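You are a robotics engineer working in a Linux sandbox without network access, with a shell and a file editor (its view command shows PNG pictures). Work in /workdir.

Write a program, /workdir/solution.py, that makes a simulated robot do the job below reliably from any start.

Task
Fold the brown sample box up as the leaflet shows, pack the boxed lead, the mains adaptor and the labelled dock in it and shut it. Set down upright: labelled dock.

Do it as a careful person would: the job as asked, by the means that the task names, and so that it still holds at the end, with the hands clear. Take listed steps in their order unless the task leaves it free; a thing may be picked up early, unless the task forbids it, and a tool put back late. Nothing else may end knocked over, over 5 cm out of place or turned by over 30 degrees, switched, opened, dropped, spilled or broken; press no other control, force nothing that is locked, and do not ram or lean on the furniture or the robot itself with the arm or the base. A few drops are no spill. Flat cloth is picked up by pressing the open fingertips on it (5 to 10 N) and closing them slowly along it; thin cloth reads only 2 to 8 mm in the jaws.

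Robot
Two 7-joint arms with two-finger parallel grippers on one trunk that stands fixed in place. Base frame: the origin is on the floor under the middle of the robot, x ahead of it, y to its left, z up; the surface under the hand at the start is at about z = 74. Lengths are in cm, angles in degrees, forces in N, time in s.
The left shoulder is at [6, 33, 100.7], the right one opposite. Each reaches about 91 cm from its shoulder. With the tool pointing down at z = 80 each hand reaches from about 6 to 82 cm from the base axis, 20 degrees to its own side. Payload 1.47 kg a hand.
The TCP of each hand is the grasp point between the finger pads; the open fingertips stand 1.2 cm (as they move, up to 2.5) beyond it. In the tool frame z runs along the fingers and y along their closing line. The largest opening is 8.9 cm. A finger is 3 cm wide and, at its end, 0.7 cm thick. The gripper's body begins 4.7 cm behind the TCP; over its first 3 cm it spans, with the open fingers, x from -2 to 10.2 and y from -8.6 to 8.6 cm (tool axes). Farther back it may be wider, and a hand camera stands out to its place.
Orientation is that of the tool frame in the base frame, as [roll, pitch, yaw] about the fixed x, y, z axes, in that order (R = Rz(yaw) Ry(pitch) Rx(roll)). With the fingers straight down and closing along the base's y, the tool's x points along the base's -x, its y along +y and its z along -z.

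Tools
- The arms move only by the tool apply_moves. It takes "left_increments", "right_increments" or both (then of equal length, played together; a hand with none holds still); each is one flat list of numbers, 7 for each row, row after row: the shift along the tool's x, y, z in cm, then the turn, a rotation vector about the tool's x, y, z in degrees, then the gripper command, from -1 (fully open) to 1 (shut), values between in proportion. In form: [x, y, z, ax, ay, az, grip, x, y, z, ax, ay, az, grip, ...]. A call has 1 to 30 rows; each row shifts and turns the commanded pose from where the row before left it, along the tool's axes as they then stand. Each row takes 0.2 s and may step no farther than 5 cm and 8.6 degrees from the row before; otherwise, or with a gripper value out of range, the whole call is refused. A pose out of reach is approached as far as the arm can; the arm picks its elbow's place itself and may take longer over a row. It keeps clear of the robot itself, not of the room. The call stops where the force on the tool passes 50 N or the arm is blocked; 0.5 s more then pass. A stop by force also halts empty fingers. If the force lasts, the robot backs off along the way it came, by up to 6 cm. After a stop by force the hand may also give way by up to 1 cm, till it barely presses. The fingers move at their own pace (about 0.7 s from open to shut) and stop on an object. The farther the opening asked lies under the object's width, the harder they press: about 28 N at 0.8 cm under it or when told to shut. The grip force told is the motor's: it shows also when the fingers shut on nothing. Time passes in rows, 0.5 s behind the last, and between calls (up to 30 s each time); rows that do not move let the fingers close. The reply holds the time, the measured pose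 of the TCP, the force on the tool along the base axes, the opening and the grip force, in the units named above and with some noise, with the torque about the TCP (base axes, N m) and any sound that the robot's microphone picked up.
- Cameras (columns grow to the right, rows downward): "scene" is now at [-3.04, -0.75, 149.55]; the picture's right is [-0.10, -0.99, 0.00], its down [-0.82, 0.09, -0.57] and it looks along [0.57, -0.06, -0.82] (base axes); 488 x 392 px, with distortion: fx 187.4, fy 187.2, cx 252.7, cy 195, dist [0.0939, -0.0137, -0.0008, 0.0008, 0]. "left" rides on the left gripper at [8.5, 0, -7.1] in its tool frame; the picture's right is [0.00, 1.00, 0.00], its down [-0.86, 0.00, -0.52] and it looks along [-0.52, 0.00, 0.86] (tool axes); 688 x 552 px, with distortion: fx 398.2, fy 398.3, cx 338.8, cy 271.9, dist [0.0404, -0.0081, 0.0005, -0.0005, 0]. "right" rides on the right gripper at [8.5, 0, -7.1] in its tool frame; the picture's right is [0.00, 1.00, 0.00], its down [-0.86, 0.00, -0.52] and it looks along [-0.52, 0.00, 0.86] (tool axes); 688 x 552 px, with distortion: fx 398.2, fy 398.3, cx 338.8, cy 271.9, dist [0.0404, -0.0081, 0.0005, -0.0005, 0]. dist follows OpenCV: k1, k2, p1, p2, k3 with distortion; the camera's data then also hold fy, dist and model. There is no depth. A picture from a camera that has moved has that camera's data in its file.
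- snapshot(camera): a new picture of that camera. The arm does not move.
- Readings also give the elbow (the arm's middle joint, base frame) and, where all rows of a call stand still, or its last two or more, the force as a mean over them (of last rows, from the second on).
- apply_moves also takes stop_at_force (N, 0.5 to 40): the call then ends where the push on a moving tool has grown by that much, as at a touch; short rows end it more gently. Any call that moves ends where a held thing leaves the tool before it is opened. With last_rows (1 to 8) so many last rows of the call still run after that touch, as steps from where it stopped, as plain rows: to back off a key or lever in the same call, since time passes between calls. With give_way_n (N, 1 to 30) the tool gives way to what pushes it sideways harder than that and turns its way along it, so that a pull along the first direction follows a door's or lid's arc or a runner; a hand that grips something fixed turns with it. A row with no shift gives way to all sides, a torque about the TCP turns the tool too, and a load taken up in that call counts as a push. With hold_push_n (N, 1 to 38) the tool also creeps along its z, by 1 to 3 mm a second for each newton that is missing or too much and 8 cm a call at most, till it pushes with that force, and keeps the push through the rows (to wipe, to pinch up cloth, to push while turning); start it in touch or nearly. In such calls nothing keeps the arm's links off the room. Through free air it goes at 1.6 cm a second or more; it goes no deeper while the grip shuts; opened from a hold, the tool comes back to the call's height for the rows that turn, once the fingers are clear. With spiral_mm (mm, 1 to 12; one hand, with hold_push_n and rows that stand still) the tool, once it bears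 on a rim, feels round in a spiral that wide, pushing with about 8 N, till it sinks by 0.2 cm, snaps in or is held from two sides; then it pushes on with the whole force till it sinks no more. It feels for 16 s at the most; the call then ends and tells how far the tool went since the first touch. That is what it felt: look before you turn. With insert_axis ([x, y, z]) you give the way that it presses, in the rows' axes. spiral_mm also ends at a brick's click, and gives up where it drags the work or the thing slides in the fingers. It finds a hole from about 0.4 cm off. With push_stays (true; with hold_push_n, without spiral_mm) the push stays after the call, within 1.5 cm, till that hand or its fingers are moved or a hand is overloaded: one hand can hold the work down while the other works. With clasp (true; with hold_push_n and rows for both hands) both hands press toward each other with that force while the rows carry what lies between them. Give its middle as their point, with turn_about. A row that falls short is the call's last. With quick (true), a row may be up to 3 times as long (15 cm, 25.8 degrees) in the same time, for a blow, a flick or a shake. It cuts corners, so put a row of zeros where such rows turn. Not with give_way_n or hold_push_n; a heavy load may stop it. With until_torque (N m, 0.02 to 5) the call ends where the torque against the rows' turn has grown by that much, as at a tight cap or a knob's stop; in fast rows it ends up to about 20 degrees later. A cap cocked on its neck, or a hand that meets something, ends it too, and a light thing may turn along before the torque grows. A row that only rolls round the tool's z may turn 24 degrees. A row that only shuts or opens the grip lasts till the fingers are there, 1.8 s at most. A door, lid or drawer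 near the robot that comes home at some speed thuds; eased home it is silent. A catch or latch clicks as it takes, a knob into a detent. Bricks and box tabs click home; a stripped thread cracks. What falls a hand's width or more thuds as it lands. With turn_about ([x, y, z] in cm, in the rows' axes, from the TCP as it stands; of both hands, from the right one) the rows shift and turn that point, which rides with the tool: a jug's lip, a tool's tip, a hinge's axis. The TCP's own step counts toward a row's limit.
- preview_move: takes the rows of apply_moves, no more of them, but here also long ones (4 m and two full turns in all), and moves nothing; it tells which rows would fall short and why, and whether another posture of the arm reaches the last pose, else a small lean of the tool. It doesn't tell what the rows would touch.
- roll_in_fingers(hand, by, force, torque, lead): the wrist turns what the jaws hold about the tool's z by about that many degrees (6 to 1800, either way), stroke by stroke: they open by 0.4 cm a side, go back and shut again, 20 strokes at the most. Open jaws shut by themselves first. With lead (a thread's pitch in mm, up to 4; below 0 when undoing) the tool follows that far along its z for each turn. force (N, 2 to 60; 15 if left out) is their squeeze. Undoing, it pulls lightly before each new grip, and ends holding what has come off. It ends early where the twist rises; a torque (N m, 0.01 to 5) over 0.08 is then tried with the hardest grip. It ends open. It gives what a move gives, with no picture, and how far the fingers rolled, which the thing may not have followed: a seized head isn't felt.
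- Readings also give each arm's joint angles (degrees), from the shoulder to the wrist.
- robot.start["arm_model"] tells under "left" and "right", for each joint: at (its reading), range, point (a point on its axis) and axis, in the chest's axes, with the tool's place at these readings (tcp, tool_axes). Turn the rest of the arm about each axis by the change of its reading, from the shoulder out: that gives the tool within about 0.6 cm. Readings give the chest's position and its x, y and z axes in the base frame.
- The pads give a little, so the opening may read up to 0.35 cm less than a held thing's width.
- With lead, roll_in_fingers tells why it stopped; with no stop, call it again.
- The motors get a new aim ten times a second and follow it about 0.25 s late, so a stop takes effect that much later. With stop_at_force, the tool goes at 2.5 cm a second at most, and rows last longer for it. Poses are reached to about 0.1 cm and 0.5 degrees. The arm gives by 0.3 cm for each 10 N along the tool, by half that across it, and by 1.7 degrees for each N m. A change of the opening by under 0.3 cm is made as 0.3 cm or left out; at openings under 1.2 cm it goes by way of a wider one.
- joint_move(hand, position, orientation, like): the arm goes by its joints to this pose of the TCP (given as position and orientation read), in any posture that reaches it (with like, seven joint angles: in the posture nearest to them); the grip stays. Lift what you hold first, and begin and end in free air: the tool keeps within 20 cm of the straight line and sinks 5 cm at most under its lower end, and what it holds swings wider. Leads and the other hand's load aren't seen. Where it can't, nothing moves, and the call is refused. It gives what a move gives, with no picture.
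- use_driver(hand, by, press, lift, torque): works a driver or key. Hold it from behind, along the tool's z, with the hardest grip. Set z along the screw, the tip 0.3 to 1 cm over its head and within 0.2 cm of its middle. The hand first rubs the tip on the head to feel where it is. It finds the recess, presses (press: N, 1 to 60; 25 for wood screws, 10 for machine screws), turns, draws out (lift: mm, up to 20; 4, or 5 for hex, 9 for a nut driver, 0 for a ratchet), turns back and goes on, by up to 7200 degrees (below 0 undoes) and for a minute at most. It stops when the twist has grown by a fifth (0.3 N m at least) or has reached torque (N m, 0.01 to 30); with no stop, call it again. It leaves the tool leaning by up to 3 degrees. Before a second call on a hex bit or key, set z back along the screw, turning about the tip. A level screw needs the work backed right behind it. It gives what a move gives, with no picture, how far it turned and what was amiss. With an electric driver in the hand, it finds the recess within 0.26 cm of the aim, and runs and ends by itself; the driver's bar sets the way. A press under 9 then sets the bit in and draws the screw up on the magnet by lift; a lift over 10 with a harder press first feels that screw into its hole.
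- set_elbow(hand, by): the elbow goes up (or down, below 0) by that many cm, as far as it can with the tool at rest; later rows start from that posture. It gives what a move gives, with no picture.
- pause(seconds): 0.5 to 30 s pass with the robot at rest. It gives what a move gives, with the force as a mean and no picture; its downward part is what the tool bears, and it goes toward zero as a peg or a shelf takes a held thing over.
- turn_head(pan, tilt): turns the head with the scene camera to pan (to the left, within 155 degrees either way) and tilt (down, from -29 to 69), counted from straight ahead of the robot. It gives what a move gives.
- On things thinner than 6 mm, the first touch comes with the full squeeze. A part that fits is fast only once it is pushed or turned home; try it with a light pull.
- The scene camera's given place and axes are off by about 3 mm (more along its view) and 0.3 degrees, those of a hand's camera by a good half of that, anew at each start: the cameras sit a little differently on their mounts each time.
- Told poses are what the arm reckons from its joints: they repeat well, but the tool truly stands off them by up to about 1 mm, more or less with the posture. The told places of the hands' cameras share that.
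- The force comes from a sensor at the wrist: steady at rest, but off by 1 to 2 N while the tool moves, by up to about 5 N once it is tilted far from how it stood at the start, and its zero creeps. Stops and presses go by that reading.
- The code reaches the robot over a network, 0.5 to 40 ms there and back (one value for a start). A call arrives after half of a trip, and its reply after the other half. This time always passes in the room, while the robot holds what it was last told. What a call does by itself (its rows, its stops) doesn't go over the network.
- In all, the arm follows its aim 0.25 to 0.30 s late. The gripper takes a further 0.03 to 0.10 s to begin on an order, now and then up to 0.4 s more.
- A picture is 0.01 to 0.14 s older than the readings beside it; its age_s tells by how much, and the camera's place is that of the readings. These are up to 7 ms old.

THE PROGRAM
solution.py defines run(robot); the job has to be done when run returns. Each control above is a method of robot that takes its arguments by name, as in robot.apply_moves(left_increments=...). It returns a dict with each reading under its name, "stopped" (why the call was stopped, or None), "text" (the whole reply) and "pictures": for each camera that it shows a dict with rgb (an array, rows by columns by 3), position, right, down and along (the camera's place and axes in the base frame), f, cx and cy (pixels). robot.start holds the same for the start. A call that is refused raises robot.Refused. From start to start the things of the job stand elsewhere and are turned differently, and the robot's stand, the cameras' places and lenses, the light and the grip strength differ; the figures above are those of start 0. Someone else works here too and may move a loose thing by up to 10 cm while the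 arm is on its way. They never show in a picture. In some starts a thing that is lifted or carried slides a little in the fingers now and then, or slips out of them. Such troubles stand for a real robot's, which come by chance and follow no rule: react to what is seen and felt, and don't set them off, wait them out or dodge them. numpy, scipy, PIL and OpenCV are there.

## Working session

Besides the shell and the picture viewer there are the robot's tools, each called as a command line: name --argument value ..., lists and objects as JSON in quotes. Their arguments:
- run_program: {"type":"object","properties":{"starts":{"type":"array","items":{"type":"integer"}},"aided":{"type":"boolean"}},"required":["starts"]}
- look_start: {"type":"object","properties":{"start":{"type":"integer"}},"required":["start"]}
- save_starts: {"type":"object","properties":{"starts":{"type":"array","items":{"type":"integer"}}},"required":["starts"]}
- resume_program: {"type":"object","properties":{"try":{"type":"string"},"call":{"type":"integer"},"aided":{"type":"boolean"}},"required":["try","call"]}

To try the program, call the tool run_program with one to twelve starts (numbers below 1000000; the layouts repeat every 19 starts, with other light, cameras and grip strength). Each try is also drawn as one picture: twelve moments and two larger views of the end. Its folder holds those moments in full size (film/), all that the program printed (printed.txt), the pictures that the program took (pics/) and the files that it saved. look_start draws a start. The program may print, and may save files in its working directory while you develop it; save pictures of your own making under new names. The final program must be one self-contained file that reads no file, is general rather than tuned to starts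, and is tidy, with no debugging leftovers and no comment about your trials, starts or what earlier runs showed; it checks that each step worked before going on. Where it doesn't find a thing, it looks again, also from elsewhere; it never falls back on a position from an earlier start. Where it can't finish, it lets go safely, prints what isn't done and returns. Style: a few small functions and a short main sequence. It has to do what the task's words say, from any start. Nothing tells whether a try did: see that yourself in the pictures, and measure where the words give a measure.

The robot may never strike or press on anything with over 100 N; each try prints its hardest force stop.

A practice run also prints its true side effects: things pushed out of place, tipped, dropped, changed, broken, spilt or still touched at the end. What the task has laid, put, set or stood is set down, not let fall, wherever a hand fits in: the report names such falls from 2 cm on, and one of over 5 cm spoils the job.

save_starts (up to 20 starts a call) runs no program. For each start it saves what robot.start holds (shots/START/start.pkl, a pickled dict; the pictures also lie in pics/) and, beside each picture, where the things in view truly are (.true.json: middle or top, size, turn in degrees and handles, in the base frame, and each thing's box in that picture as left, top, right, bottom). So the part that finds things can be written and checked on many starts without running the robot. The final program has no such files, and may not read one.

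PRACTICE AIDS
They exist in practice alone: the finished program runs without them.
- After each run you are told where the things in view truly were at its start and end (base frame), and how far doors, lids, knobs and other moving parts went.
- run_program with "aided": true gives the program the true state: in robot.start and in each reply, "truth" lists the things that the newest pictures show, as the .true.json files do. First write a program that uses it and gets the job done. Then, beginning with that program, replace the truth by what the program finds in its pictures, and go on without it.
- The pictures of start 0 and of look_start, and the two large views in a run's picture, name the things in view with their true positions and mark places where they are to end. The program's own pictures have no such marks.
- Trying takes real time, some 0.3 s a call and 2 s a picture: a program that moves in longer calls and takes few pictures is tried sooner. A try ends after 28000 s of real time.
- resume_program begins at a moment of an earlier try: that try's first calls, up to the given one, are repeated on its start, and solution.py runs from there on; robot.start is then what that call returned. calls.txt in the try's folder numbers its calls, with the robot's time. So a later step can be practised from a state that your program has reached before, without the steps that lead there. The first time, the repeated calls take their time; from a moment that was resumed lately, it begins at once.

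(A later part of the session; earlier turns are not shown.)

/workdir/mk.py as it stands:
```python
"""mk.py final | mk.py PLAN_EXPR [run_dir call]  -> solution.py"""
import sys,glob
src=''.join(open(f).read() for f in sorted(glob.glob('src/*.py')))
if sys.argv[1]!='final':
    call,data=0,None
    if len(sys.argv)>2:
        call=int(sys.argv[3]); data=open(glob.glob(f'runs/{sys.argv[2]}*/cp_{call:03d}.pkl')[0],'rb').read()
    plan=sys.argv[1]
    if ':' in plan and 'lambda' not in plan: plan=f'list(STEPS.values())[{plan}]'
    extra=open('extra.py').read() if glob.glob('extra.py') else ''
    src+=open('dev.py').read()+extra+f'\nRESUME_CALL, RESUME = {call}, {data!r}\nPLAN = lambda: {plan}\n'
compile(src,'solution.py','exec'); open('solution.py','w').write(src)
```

```bash
cd /workdir; sed -n 105,145p runs/086_start171/log.txt | grep -v snaps | cut -c1-190; echo ......; sed -n 425,490p runs/086_start171/log.txt | grep -v snaps | grep -E "FIT|##|CP|prise|sweep|fold" | cut -c1-210
```

```text
   FIT 223cm 0.1s (52.6,25.6,87.2) err(0.1,0.1,0.2) tilt 0/0 s+=88/88 e++=-22/-22 e-+=-22/-22
90 182s apply  travel<prise<bend l[71.9 27.6 83.9] F[ 0.5 -0.4 -0.2] w0.0/20 q[-11  48  25  71 -20  65  97] e[ 31.   35.7 116.6]   
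91 185s apply  prise<bend<fold_sides l[71.9 27.7 77. ] F[ 1.   0.  -0.3] w0.0/20   
92 186s apply  prise<bend<fold_sides l[71.8 27.6 77. ] F[ 0.8 -0.2 -0.1] w0.0/20   
93 187s apply  prise<bend<fold_sides l[71.9 27.6 76.6] F[ 0.9 -0.2  0.1] w0.0/20   
94 188s apply  prise<bend<fold_sides l[71.9 27.5 76.5] F[-0.8 -0.4  3.4] w0.0/20   
95 191s apply  prise<bend<fold_sides l[71.1 27.6 76.5] F[ 3.2 -0.4  3.9] w0.0/21   
96 193s apply  prise<bend<fold_sides l[70.8 27.6 76.5] F[ 6.3 -0.6  2.3] w0.0/20   
97 194s apply  prise<bend<fold_sides l[70.7 27.6 76.5] F[10.2 -0.8  3. ] w0.0/20   
98 196s apply  prise<bend<fold_sides l[70.7 27.6 76.5] F[10.6 -0.8  4.1] w0.0/21   
99 197s apply  prise<bend<fold_sides l[70.6 27.6 76.5] F[12.3 -0.9  3.4] w0.0/21   
100 198s apply  prise<bend<fold_sides l[70.6 28.  76.7] F[ 1.7 -0.3  1.4] w0.0/20  STOP stopped in row 4 (left hand): the force on the tool passed its limit at 50 N (the readings are from af
101 200s apply  rise<park<survey l[70.6 28.  92. ] F[ 0.6 -0.1 -0.2] w0.0/20   
102 202s apply  rise<park<survey r[52.6 21.1 91.9] F[-0.2 -0.5 -0.5] w0.0/23   
103 203s apply  rise<park<survey l[70.7 28.  98. ] F[ 0.6 -0.2 -0.1] w0.0/20   
104 206s joint  swing<park<survey l[ 40.1  58.  102. ] F[ 0.5 -0.1  0. ] w0.0/20 q[-36 -11   0 120   0  71 -36] e[  5.8  32.8 130.5]   
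105 207s apply  rise<park<survey r[52.6 21.1 98. ] F[-0.1 -0.5 -0.5] w0.0/23   
106 210s joint  swing<park<survey r[ 54. -31. 102.] F[ 0.1 -0.3 -0.2] w0.0/23 q[  4   0  -2 108   0  72   2] e[ 11.4 -32.8 130. ]   
107 212s turn_  survey<bend<fold_sides    
   FIT 136cm 0.1s (52.4,25.7,88.1) err(-0.1,0.1,0.1) tilt 0/0 s+=88/88 e++=-22/-22 e-+=-22/-22
109 214s apply  bend<fold_sides l[ 40.1  58.  101.9] F[ 0.7 -0.2 -0. ] w8.9/0 r[ 54. -31. 102.] F[ 0.1 -0.3 -0.2] w8.9/0   
##  Not yet: stopped in row 4 (left hand): the force on the tool passed its limit at 50 N (the readings are from after the stop); the commanded pose is now the measured one
110 218s apply  travel<press<pin r[52.3 20.9 84.7] F[-0.2 -0.3 -0.5] w0.0/22 q[ 37  42  11  87  25  32 117] e[ 24.1 -18.2 119.1]   
111 221s apply  press<pin<hold r[52.3 20.9 77.7] F[-0.3 -0.3 -0.4] w0.0/23   
112 224s apply  press<pin<hold r[52.5 21.1 77.1] F[-6.2 -6.8 18.2] w0.0/22 {box[ 52.7  25.8  74.1 178.    0. ]}  
113 227s apply  travel<above<look l[ 52.6  28.7 100.4] F[ 0.7  0.1 -0.2] w0.0/20 q[-25  -2  30 113   1  69  92] e[ 10.4  32.2 130.1]   
   FIT 232cm 0.1s (52.8,26.0,87.6) err(0.1,0.1,-0.4) tilt 0/0 s+=88/88 e++=-22/-22 e-+=-22/-22
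116 230s apply  travel<prise<bend l[72.1 28.1 84. ] F[ 0.9 -0.1  0.2] w0.0/20 q[-12  49  25  70 -20  65  97] e[ 31.1  35.9 116.5]   
117 234s apply  prise<bend<fold_sides l[72.  28.1 77. ] F[ 0.5  0.  -0.1] w0.0/20   
118 234s apply  prise<bend<fold_sides l[72.1 28.1 76.9] F[ 0.7 -0.1 -0.1] w0.0/20   
119 236s apply  prise<bend<fold_sides l[72.  28.1 76.6] F[0.6 0.1 0.3] w0.0/20   
120 237s apply  prise<bend<fold_sides l[72.1 28.1 76.5] F[-0.6 -0.3  3.3] w0.0/20   
121 240s apply  prise<bend<fold_sides l[71.4 28.1 76.4] F[ 3.3 -0.3  4. ] w0.0/20   
122 242s apply  prise<bend<fold_sides l[71.  28.2 76.5] F[ 8.1 -1.4  2.3] w0.0/20   
123 243s apply  prise<bend<fold_sides l[70.9 28.2 76.5] F[ 9.8 -1.3  3.7] w0.0/20   
124 244s apply  prise<bend<fold_sides l[70.9 28.2 76.5] F[11.6 -1.4  3. ] w0.0/20   
125 245s apply  prise<bend<fold_sides l[70.9 28.7 76.7] F[12.2 -0.2  1.4] w0.0/20 {s-=4}  
126 247s apply  prise<bend<fold_sides l[70.8 28.8 76.7] F[12.6  0.7  0.9] w0.0/20   
......
   FIT 118cm 0.1s (42.7,21.0,90.9) err(-0.3,0.1,0.9) tilt 0/0 fr=89/90 to=90/79 in=90/100 ba=27/27 fl=58/57 s+=90/89 w+=90/90 e++=86/90 e-+=86/84 s-=88/89 e+-=86/90 e--=86/84
   FIT 162cm 0.2s (43.0,20.8,90.1) err(-0.0,0.9,0.1) tilt 28/27 fr=89/90 to=90/79 in=90/100 ba=28/27 fl=57/57 s+=92/89 w+=91/90 e++=85/90 e-+=86/84 s-=90/89 e+-=86/90 e--=86/84
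382 843s apply  travel<prise<bend r[61.  -4.3 83.9] F[ 0.1 -1.  -0.6] w0.0/23 q[  9  39  24  87 -18  58 123] e[ 27.5 -27.3 120.5]   
383 847s apply  prise<bend<bend_lid r[61.  -4.2 77. ] F[-0.2 -1.1 -0.6] w0.0/22   
384 848s apply  prise<bend<bend_lid r[61.  -4.2 77. ] F[-0.2 -1.  -0.6] w0.0/22   
385 849s apply  prise<bend<bend_lid r[61.  -4.2 76.6] F[-0.2 -0.8 -0.8] w0.0/23   
386 850s apply  prise<bend<bend_lid r[61.  -4.3 76.5] F[-1.6 -1.8  2.6] w0.0/22   
387 853s apply  prise<bend<bend_lid r[60.4 -4.3 76.5] F[ 2.3 -1.2  3. ] w0.0/23   
388 855s apply  prise<bend<bend_lid r[59.9 -4.3 76.5] F[ 5.  -0.6  3. ] w0.0/23   
389 856s apply  prise<bend<bend_lid r[59.9 -4.3 76.5] F[8.9 0.7 2.8] w0.0/23   
390 858s apply  prise<bend<bend_lid r[59.8 -4.3 76.5] F[9.8 0.9 3.4] w0.0/22   
391 858s apply  prise<bend<bend_lid r[59.8 -4.3 76.5] F[11.3  0.5  3. ] w0.0/22   
392 860s apply  prise<bend<bend_lid r[59.6 -4.7 76.8] F[10.4  0.8  0.8] w0.0/23   
393 861s apply  prise<bend<bend_lid r[59.7 -5.  76.8] F[12.9  0.5 -0.3] w0.0/22 {box[ 43.1  19.8  78.  180.   27. ]}  
394 865s apply  prise<bend<bend_lid r[56.8 -4.9 80.3] F[-0.4 -0.9 -0.8] w0.0/23   
395 866s apply  prise<bend<bend_lid r[60.8 -4.7 80.2] F[-0.1 -0.8 -0.7] w0.0/23   
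396 868s apply  rise<travel<sweep r[60.7 -4.7 92. ] F[-0.2 -0.9 -0.5] w0.0/23   
397 870s apply  travel<sweep<fold r[60.8 -4.3 77.6] F[-0.1 -0.7 -0.4] w0.0/23 q[  9  45  24  89 -21  51 130] e[ 29.4 -27.1 118.1]   
398 876s apply  sweep<fold<bend r[49.8 -4.3 78.9] F[ 0.1 -0.9 -0.4] w0.0/22   
399 877s apply  sweep<fold<bend r[49.7 -4.3 78.6] F[-0.1 -0.9 -0.6] w0.0/23   
400 883s pause  fold<bend<bend_lid    
401 885s apply  fold<bend<bend_lid r[56.4 -4.4 87.5] F[ 0.1 -0.9 -0.7] w0.0/23   
   FIT 173cm 0.2s (43.1,20.8,89.6) err(0.0,1.0,-0.4) tilt 28/27 fr=89/90 to=90/79 in=90/100 ba=28/27 fl=58/57 s+=91/89 w+=91/90 e++=85/90 e-+=86/84 s-=89/89 e+-=86/90 e--=86/84
##  Not yet: it does not stay as it should
   FIT 153cm 0.2s (43.2,20.7,89.5) err(0.1,0.9,-0.5) tilt 27/27 fr=89/90 to=90/79 in=90/100 ba=27/26 fl=57/57 s+=91/89 w+=91/90 e++=85/90 e-+=86/84 s-=89/89 e+-=86/90 e--=86/84
414 907s apply  travel<prise<bend r[60.9 -4.6 83.9] F[-0.1 -1.  -0.6] w0.0/23 q[  6  39  27  87 -20  58 125] e[ 27.8 -28.1 120.4]   
415 911s apply  prise<bend<bend_lid r[61.  -4.6 77. ] F[ 0.2 -0.9 -0.6] w0.0/22   
416 912s apply  prise<bend<bend_lid r[61.  -4.6 77. ] F[ 0.2 -0.8 -0.5] w0.0/23   
417 913s apply  prise<bend<bend_lid r[60.9 -4.6 76.6] F[ 0.1 -0.9 -0.6] w0.0/22   
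418 914s apply  prise<bend<bend_lid r[61.  -4.5 76.5] F[-2.2 -1.6  2.9] w0.0/23   
419 917s apply  prise<bend<bend_lid r[60.3 -4.6 76.5] F[ 3.2 -1.3  3.8] w0.0/23   
420 919s apply  prise<bend<bend_lid r[59.9 -4.5 76.5] F[5.1 0.4 2.4] w0.0/22   
421 920s apply  prise<bend<bend_lid r[59.8 -4.5 76.5] F[8.8 0.6 2.2] w0.0/23   
422 921s apply  prise<bend<bend_lid r[59.7 -4.5 76.5] F[10.   0.8  2.9] w0.0/22   
423 922s apply  prise<bend<bend_lid r[59.7 -4.5 76.5] F[11.2  1.3  2.3] w0.0/23   
424 924s apply  prise<bend<bend_lid r[59.7 -5.  76.7] F[11.5  0.5  1.1] w0.0/22 {w-=4}  
425 925s apply  prise<bend<bend_lid r[59.6 -5.2 76.7] F[12.7  0.  -1.1] w0.0/23   
426 928s apply  prise<bend<bend_lid r[57.2 -5.2 80.7] F[ 6.9 -2.7  3.5] w0.0/22 {w-=57}  
427 930s apply  prise<bend<bend_lid r[60.7 -5.1 80.1] F[ 0.  -0.7 -0.7] w0.0/22 {w-=26}  
428 932s apply  rise<travel<sweep r[60.6 -5.  92. ] F[ 0.1 -0.9 -0.7] w0.0/23   
429 934s apply  travel<sweep<fold r[60.8 -4.6 77.6] F[ 0.  -0.8 -0.6] w0.0/23 q[  6  45  27  89 -25  52 132] e[ 29.8 -28.  117.9]   
430 941s apply  sweep<fold<bend r[49.8 -4.5 78.9] F[1.5 0.5 1.3] w0.0/23 {w-=153}  
431 942s apply  sweep<fold<bend r[49.7 -4.5 78.7] F[ 1.3 -0.1  1.5] w0.0/23 {w-=156}  
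```

```bash
cd /workdir; python3 mk.py final; cp solution.py final_087.py; rm -rf src_087; cp -r src src_087; wc -l solution.py; grep -n "print(\|open(\|truth\|pickle\|#.*start\|TODO\|DEBUG" solution.py; python3 -m pyflakes solution.py 2>&1 | head; sed -n '/^# -* shutting/,$p' solution.py
```

```text
1222 solution.py
628:            print("Not yet:", trouble)
1218:        print("The box is folded, packed and shut.")
1220:        print(f"Not done: {', '.join(left_to_do)} ({trouble}).")
python3.13: No module named pyflakes
# ---------------------------------------------------------------- shutting

def lift_lid(job):
    """Hold a sunken lid up by its near wing with the front hand."""
    hand, s = job.hand(1), -job.far
    job.look(hand, -15)
    flat = job.pose((-21, *((10.7 * s, HALF) + 2.8 * cs(job.state["wing", s]) * (s, 1))), down(X))
    job.straddle(hand, opened(job.tipped(flat, -job.state["back"]), 4))
    job.grip(hand, 0)
    job.move(hand, *[job.tipped(flat, -angle) for angle in np.linspace(job.state["back"], 22, 5)], step=1.5)


def get_under_lid(job):
    """Bring a finger of the back hand under the lid."""
    front, back, sunken = job.hand(1), job.hand(-1), job.state["back"] < 18
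    if sunken:
        lift_lid(job)
    job.travel(back, job.finger(-35, 9, -47, forward=0.6))
    job.move(back, job.finger(-34, 2.7, -47, forward=0.6), job.finger(-29, 2.7, -47, forward=0.6), step=1.5)
    if sunken:
        job.park(front)


def ahead(job, u, z):
    """The open front hand, leaning out, with the inner corners of its fingertips at this place."""
    return job.pose((u, 0, z), rot(Y, 30) @ down(X), 7, (-1.6, 0, 0))


def on_flap(job, lid, flap, along):
    return ahead(job, *((-8.65, 6.45) + 16.31 * cs(90 - lid) + along * cs(90 - lid - flap) + HALF * cs(180 - lid - flap)))


def behind(job, wall, lid, along, lean=55):
    """The back hand's fingertip on the outside of the lid, this far from its crease."""
    point = (-8.65, HALF) + 6.3 * cs(180 - wall) + along * cs(180 - wall - lid) + HALF * cs(270 - wall - lid)
    return job.finger(*point, -lean, forward=0.6 if wall + lid < 180 - lean else -0.6)


def close_lid(job):
    """The back hand turns the lid over; the front hand keeps the box from sliding and tucks the flap in."""
    front, back = job.hand(1), job.hand(-1)
    limp = job.state["lid"] > 10            # a lid that has been bent before does not take the back wall along
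    places = (4, 4, 4, 12.4) if limp else (6, 10, 10, 12.4)

    def on_lid(lid):
        """While no hand holds the box back, the finger keeps its place on the lid, or it would drag the box along."""
        return behind(job, 91, lid, np.interp(lid, (30, 58, 83, 92), places), np.interp(lid, (76, 92), (55, 41)))

    def push(poses, step):
        if job.move(back, *poses, step=step, settle=1, stop_at_force=14):
            raise Trouble("the lid catches on something")

    job.travel(front, ahead(job, 13, 5.3))
    job.move(front, ahead(job, 8.9, 5.3), step=1)
    if limp:
        job.move(back, *[behind(job, wall, 45, 1) for wall in np.linspace(35, 90, 8)], step=1.2, settle=1)
    else:
        job.move(back, *[behind(job, wall, 0, 14, 47) for wall in np.linspace(15, 55, 6)],
                 *[behind(job, wall, 0, along) for wall, along in np.linspace((55, 14), (90, 6), 7)], step=1.2, settle=1)
    push(map(on_lid, range(58 if limp else 3, 59, 5)), 0.4)
    job.move(front, ahead(job, 12.5, 5.5), ahead(job, 12.5, 15.5), on_flap(job, 60, 35, 4.3), step=2, settle=1)
    tuck = ((60, 58, 4.3), (61, 70, 4.1), (62, 82, 3.9), (63, 94, 3.7), (64, 108, 3.5), (66, 119, 3.4), (71, 118, 3.2), (75, 112, 2.6))
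    frames = [{front: on_flap(job, *stage), back: on_lid(stage[0] - 1)} for stage in tuck]
    job.play([*frames, {**frames[-1], back: on_lid(81)}], step=0.25, settle=2)
    job.move(front, ahead(job, 12, 9), ahead(job, 12, 5.3), ahead(job, 9, 5.3), step=1.5)
    push(map(on_lid, (86, 90, 92)), 0.3)
    job.move(back, job.aim[back], settle=15, hold_push_n=12, insert_axis=(-job.aim[back][1][2]).tolist())
    job.rise(back)


def is_shut(job):
    job.park(job.hand(-1))
    job.look(job.hand(1), 5)
    return job.state["lid"] > 84


def shut(job):
    def action(_):
        if job.state["back"] < 45:
            job.carry_to("pack")
        if not is_shut(job):
            get_under_lid(job)
            try:
                close_lid(job)
            finally:
                job.move(job.hand(1), moved(job.aim[job.hand(1)], 6 * job.axis(X)))    # out from under the flap
            if not is_shut(job):
                return False
        seat_wall_top(job)
        return is_shut(job)
    job.postures = [{"base": 0, "back": back, "lid": lid, "flap": 87 if lid > 80 else 60} for back, lid in
                    ((90, 91), (90, 75), (88, 58), (75, 45), (60, 30), (45, 20), (33, 0), (25, 0), (18, 0), (12, 0), (5, 0))]
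    job.insist(action, 4)
    job.park("left", "right")


STEPS = {"finding the blank": find_box, "folding the sides": fold_sides, "folding the ears": fold_ears,
         "folding the front wall": fold_front, "folding the back wall": fold_back,
         "bending the flap and the wings": bend_lid, "packing": pack, "shutting the lid": shut}


def run(robot):
    job, left_to_do = Job(robot), list(STEPS)
    try:
        for name, step in STEPS.items():
            step(job)
            left_to_do.remove(name)
        print("The box is folded, packed and shut.")
    except Trouble as trouble:
        print(f"Not done: {', '.join(left_to_do)} ({trouble}).")
        with contextlib.suppress(Trouble):
            job.park("left", "right")
```

```bash
cd /workdir && cmp solution.py final_087.py && wc -l solution.py && ls runs | tail -5
```

```text
1222 solution.py
086_start179
086_start181
086_start182
086_start184
086_start189
```

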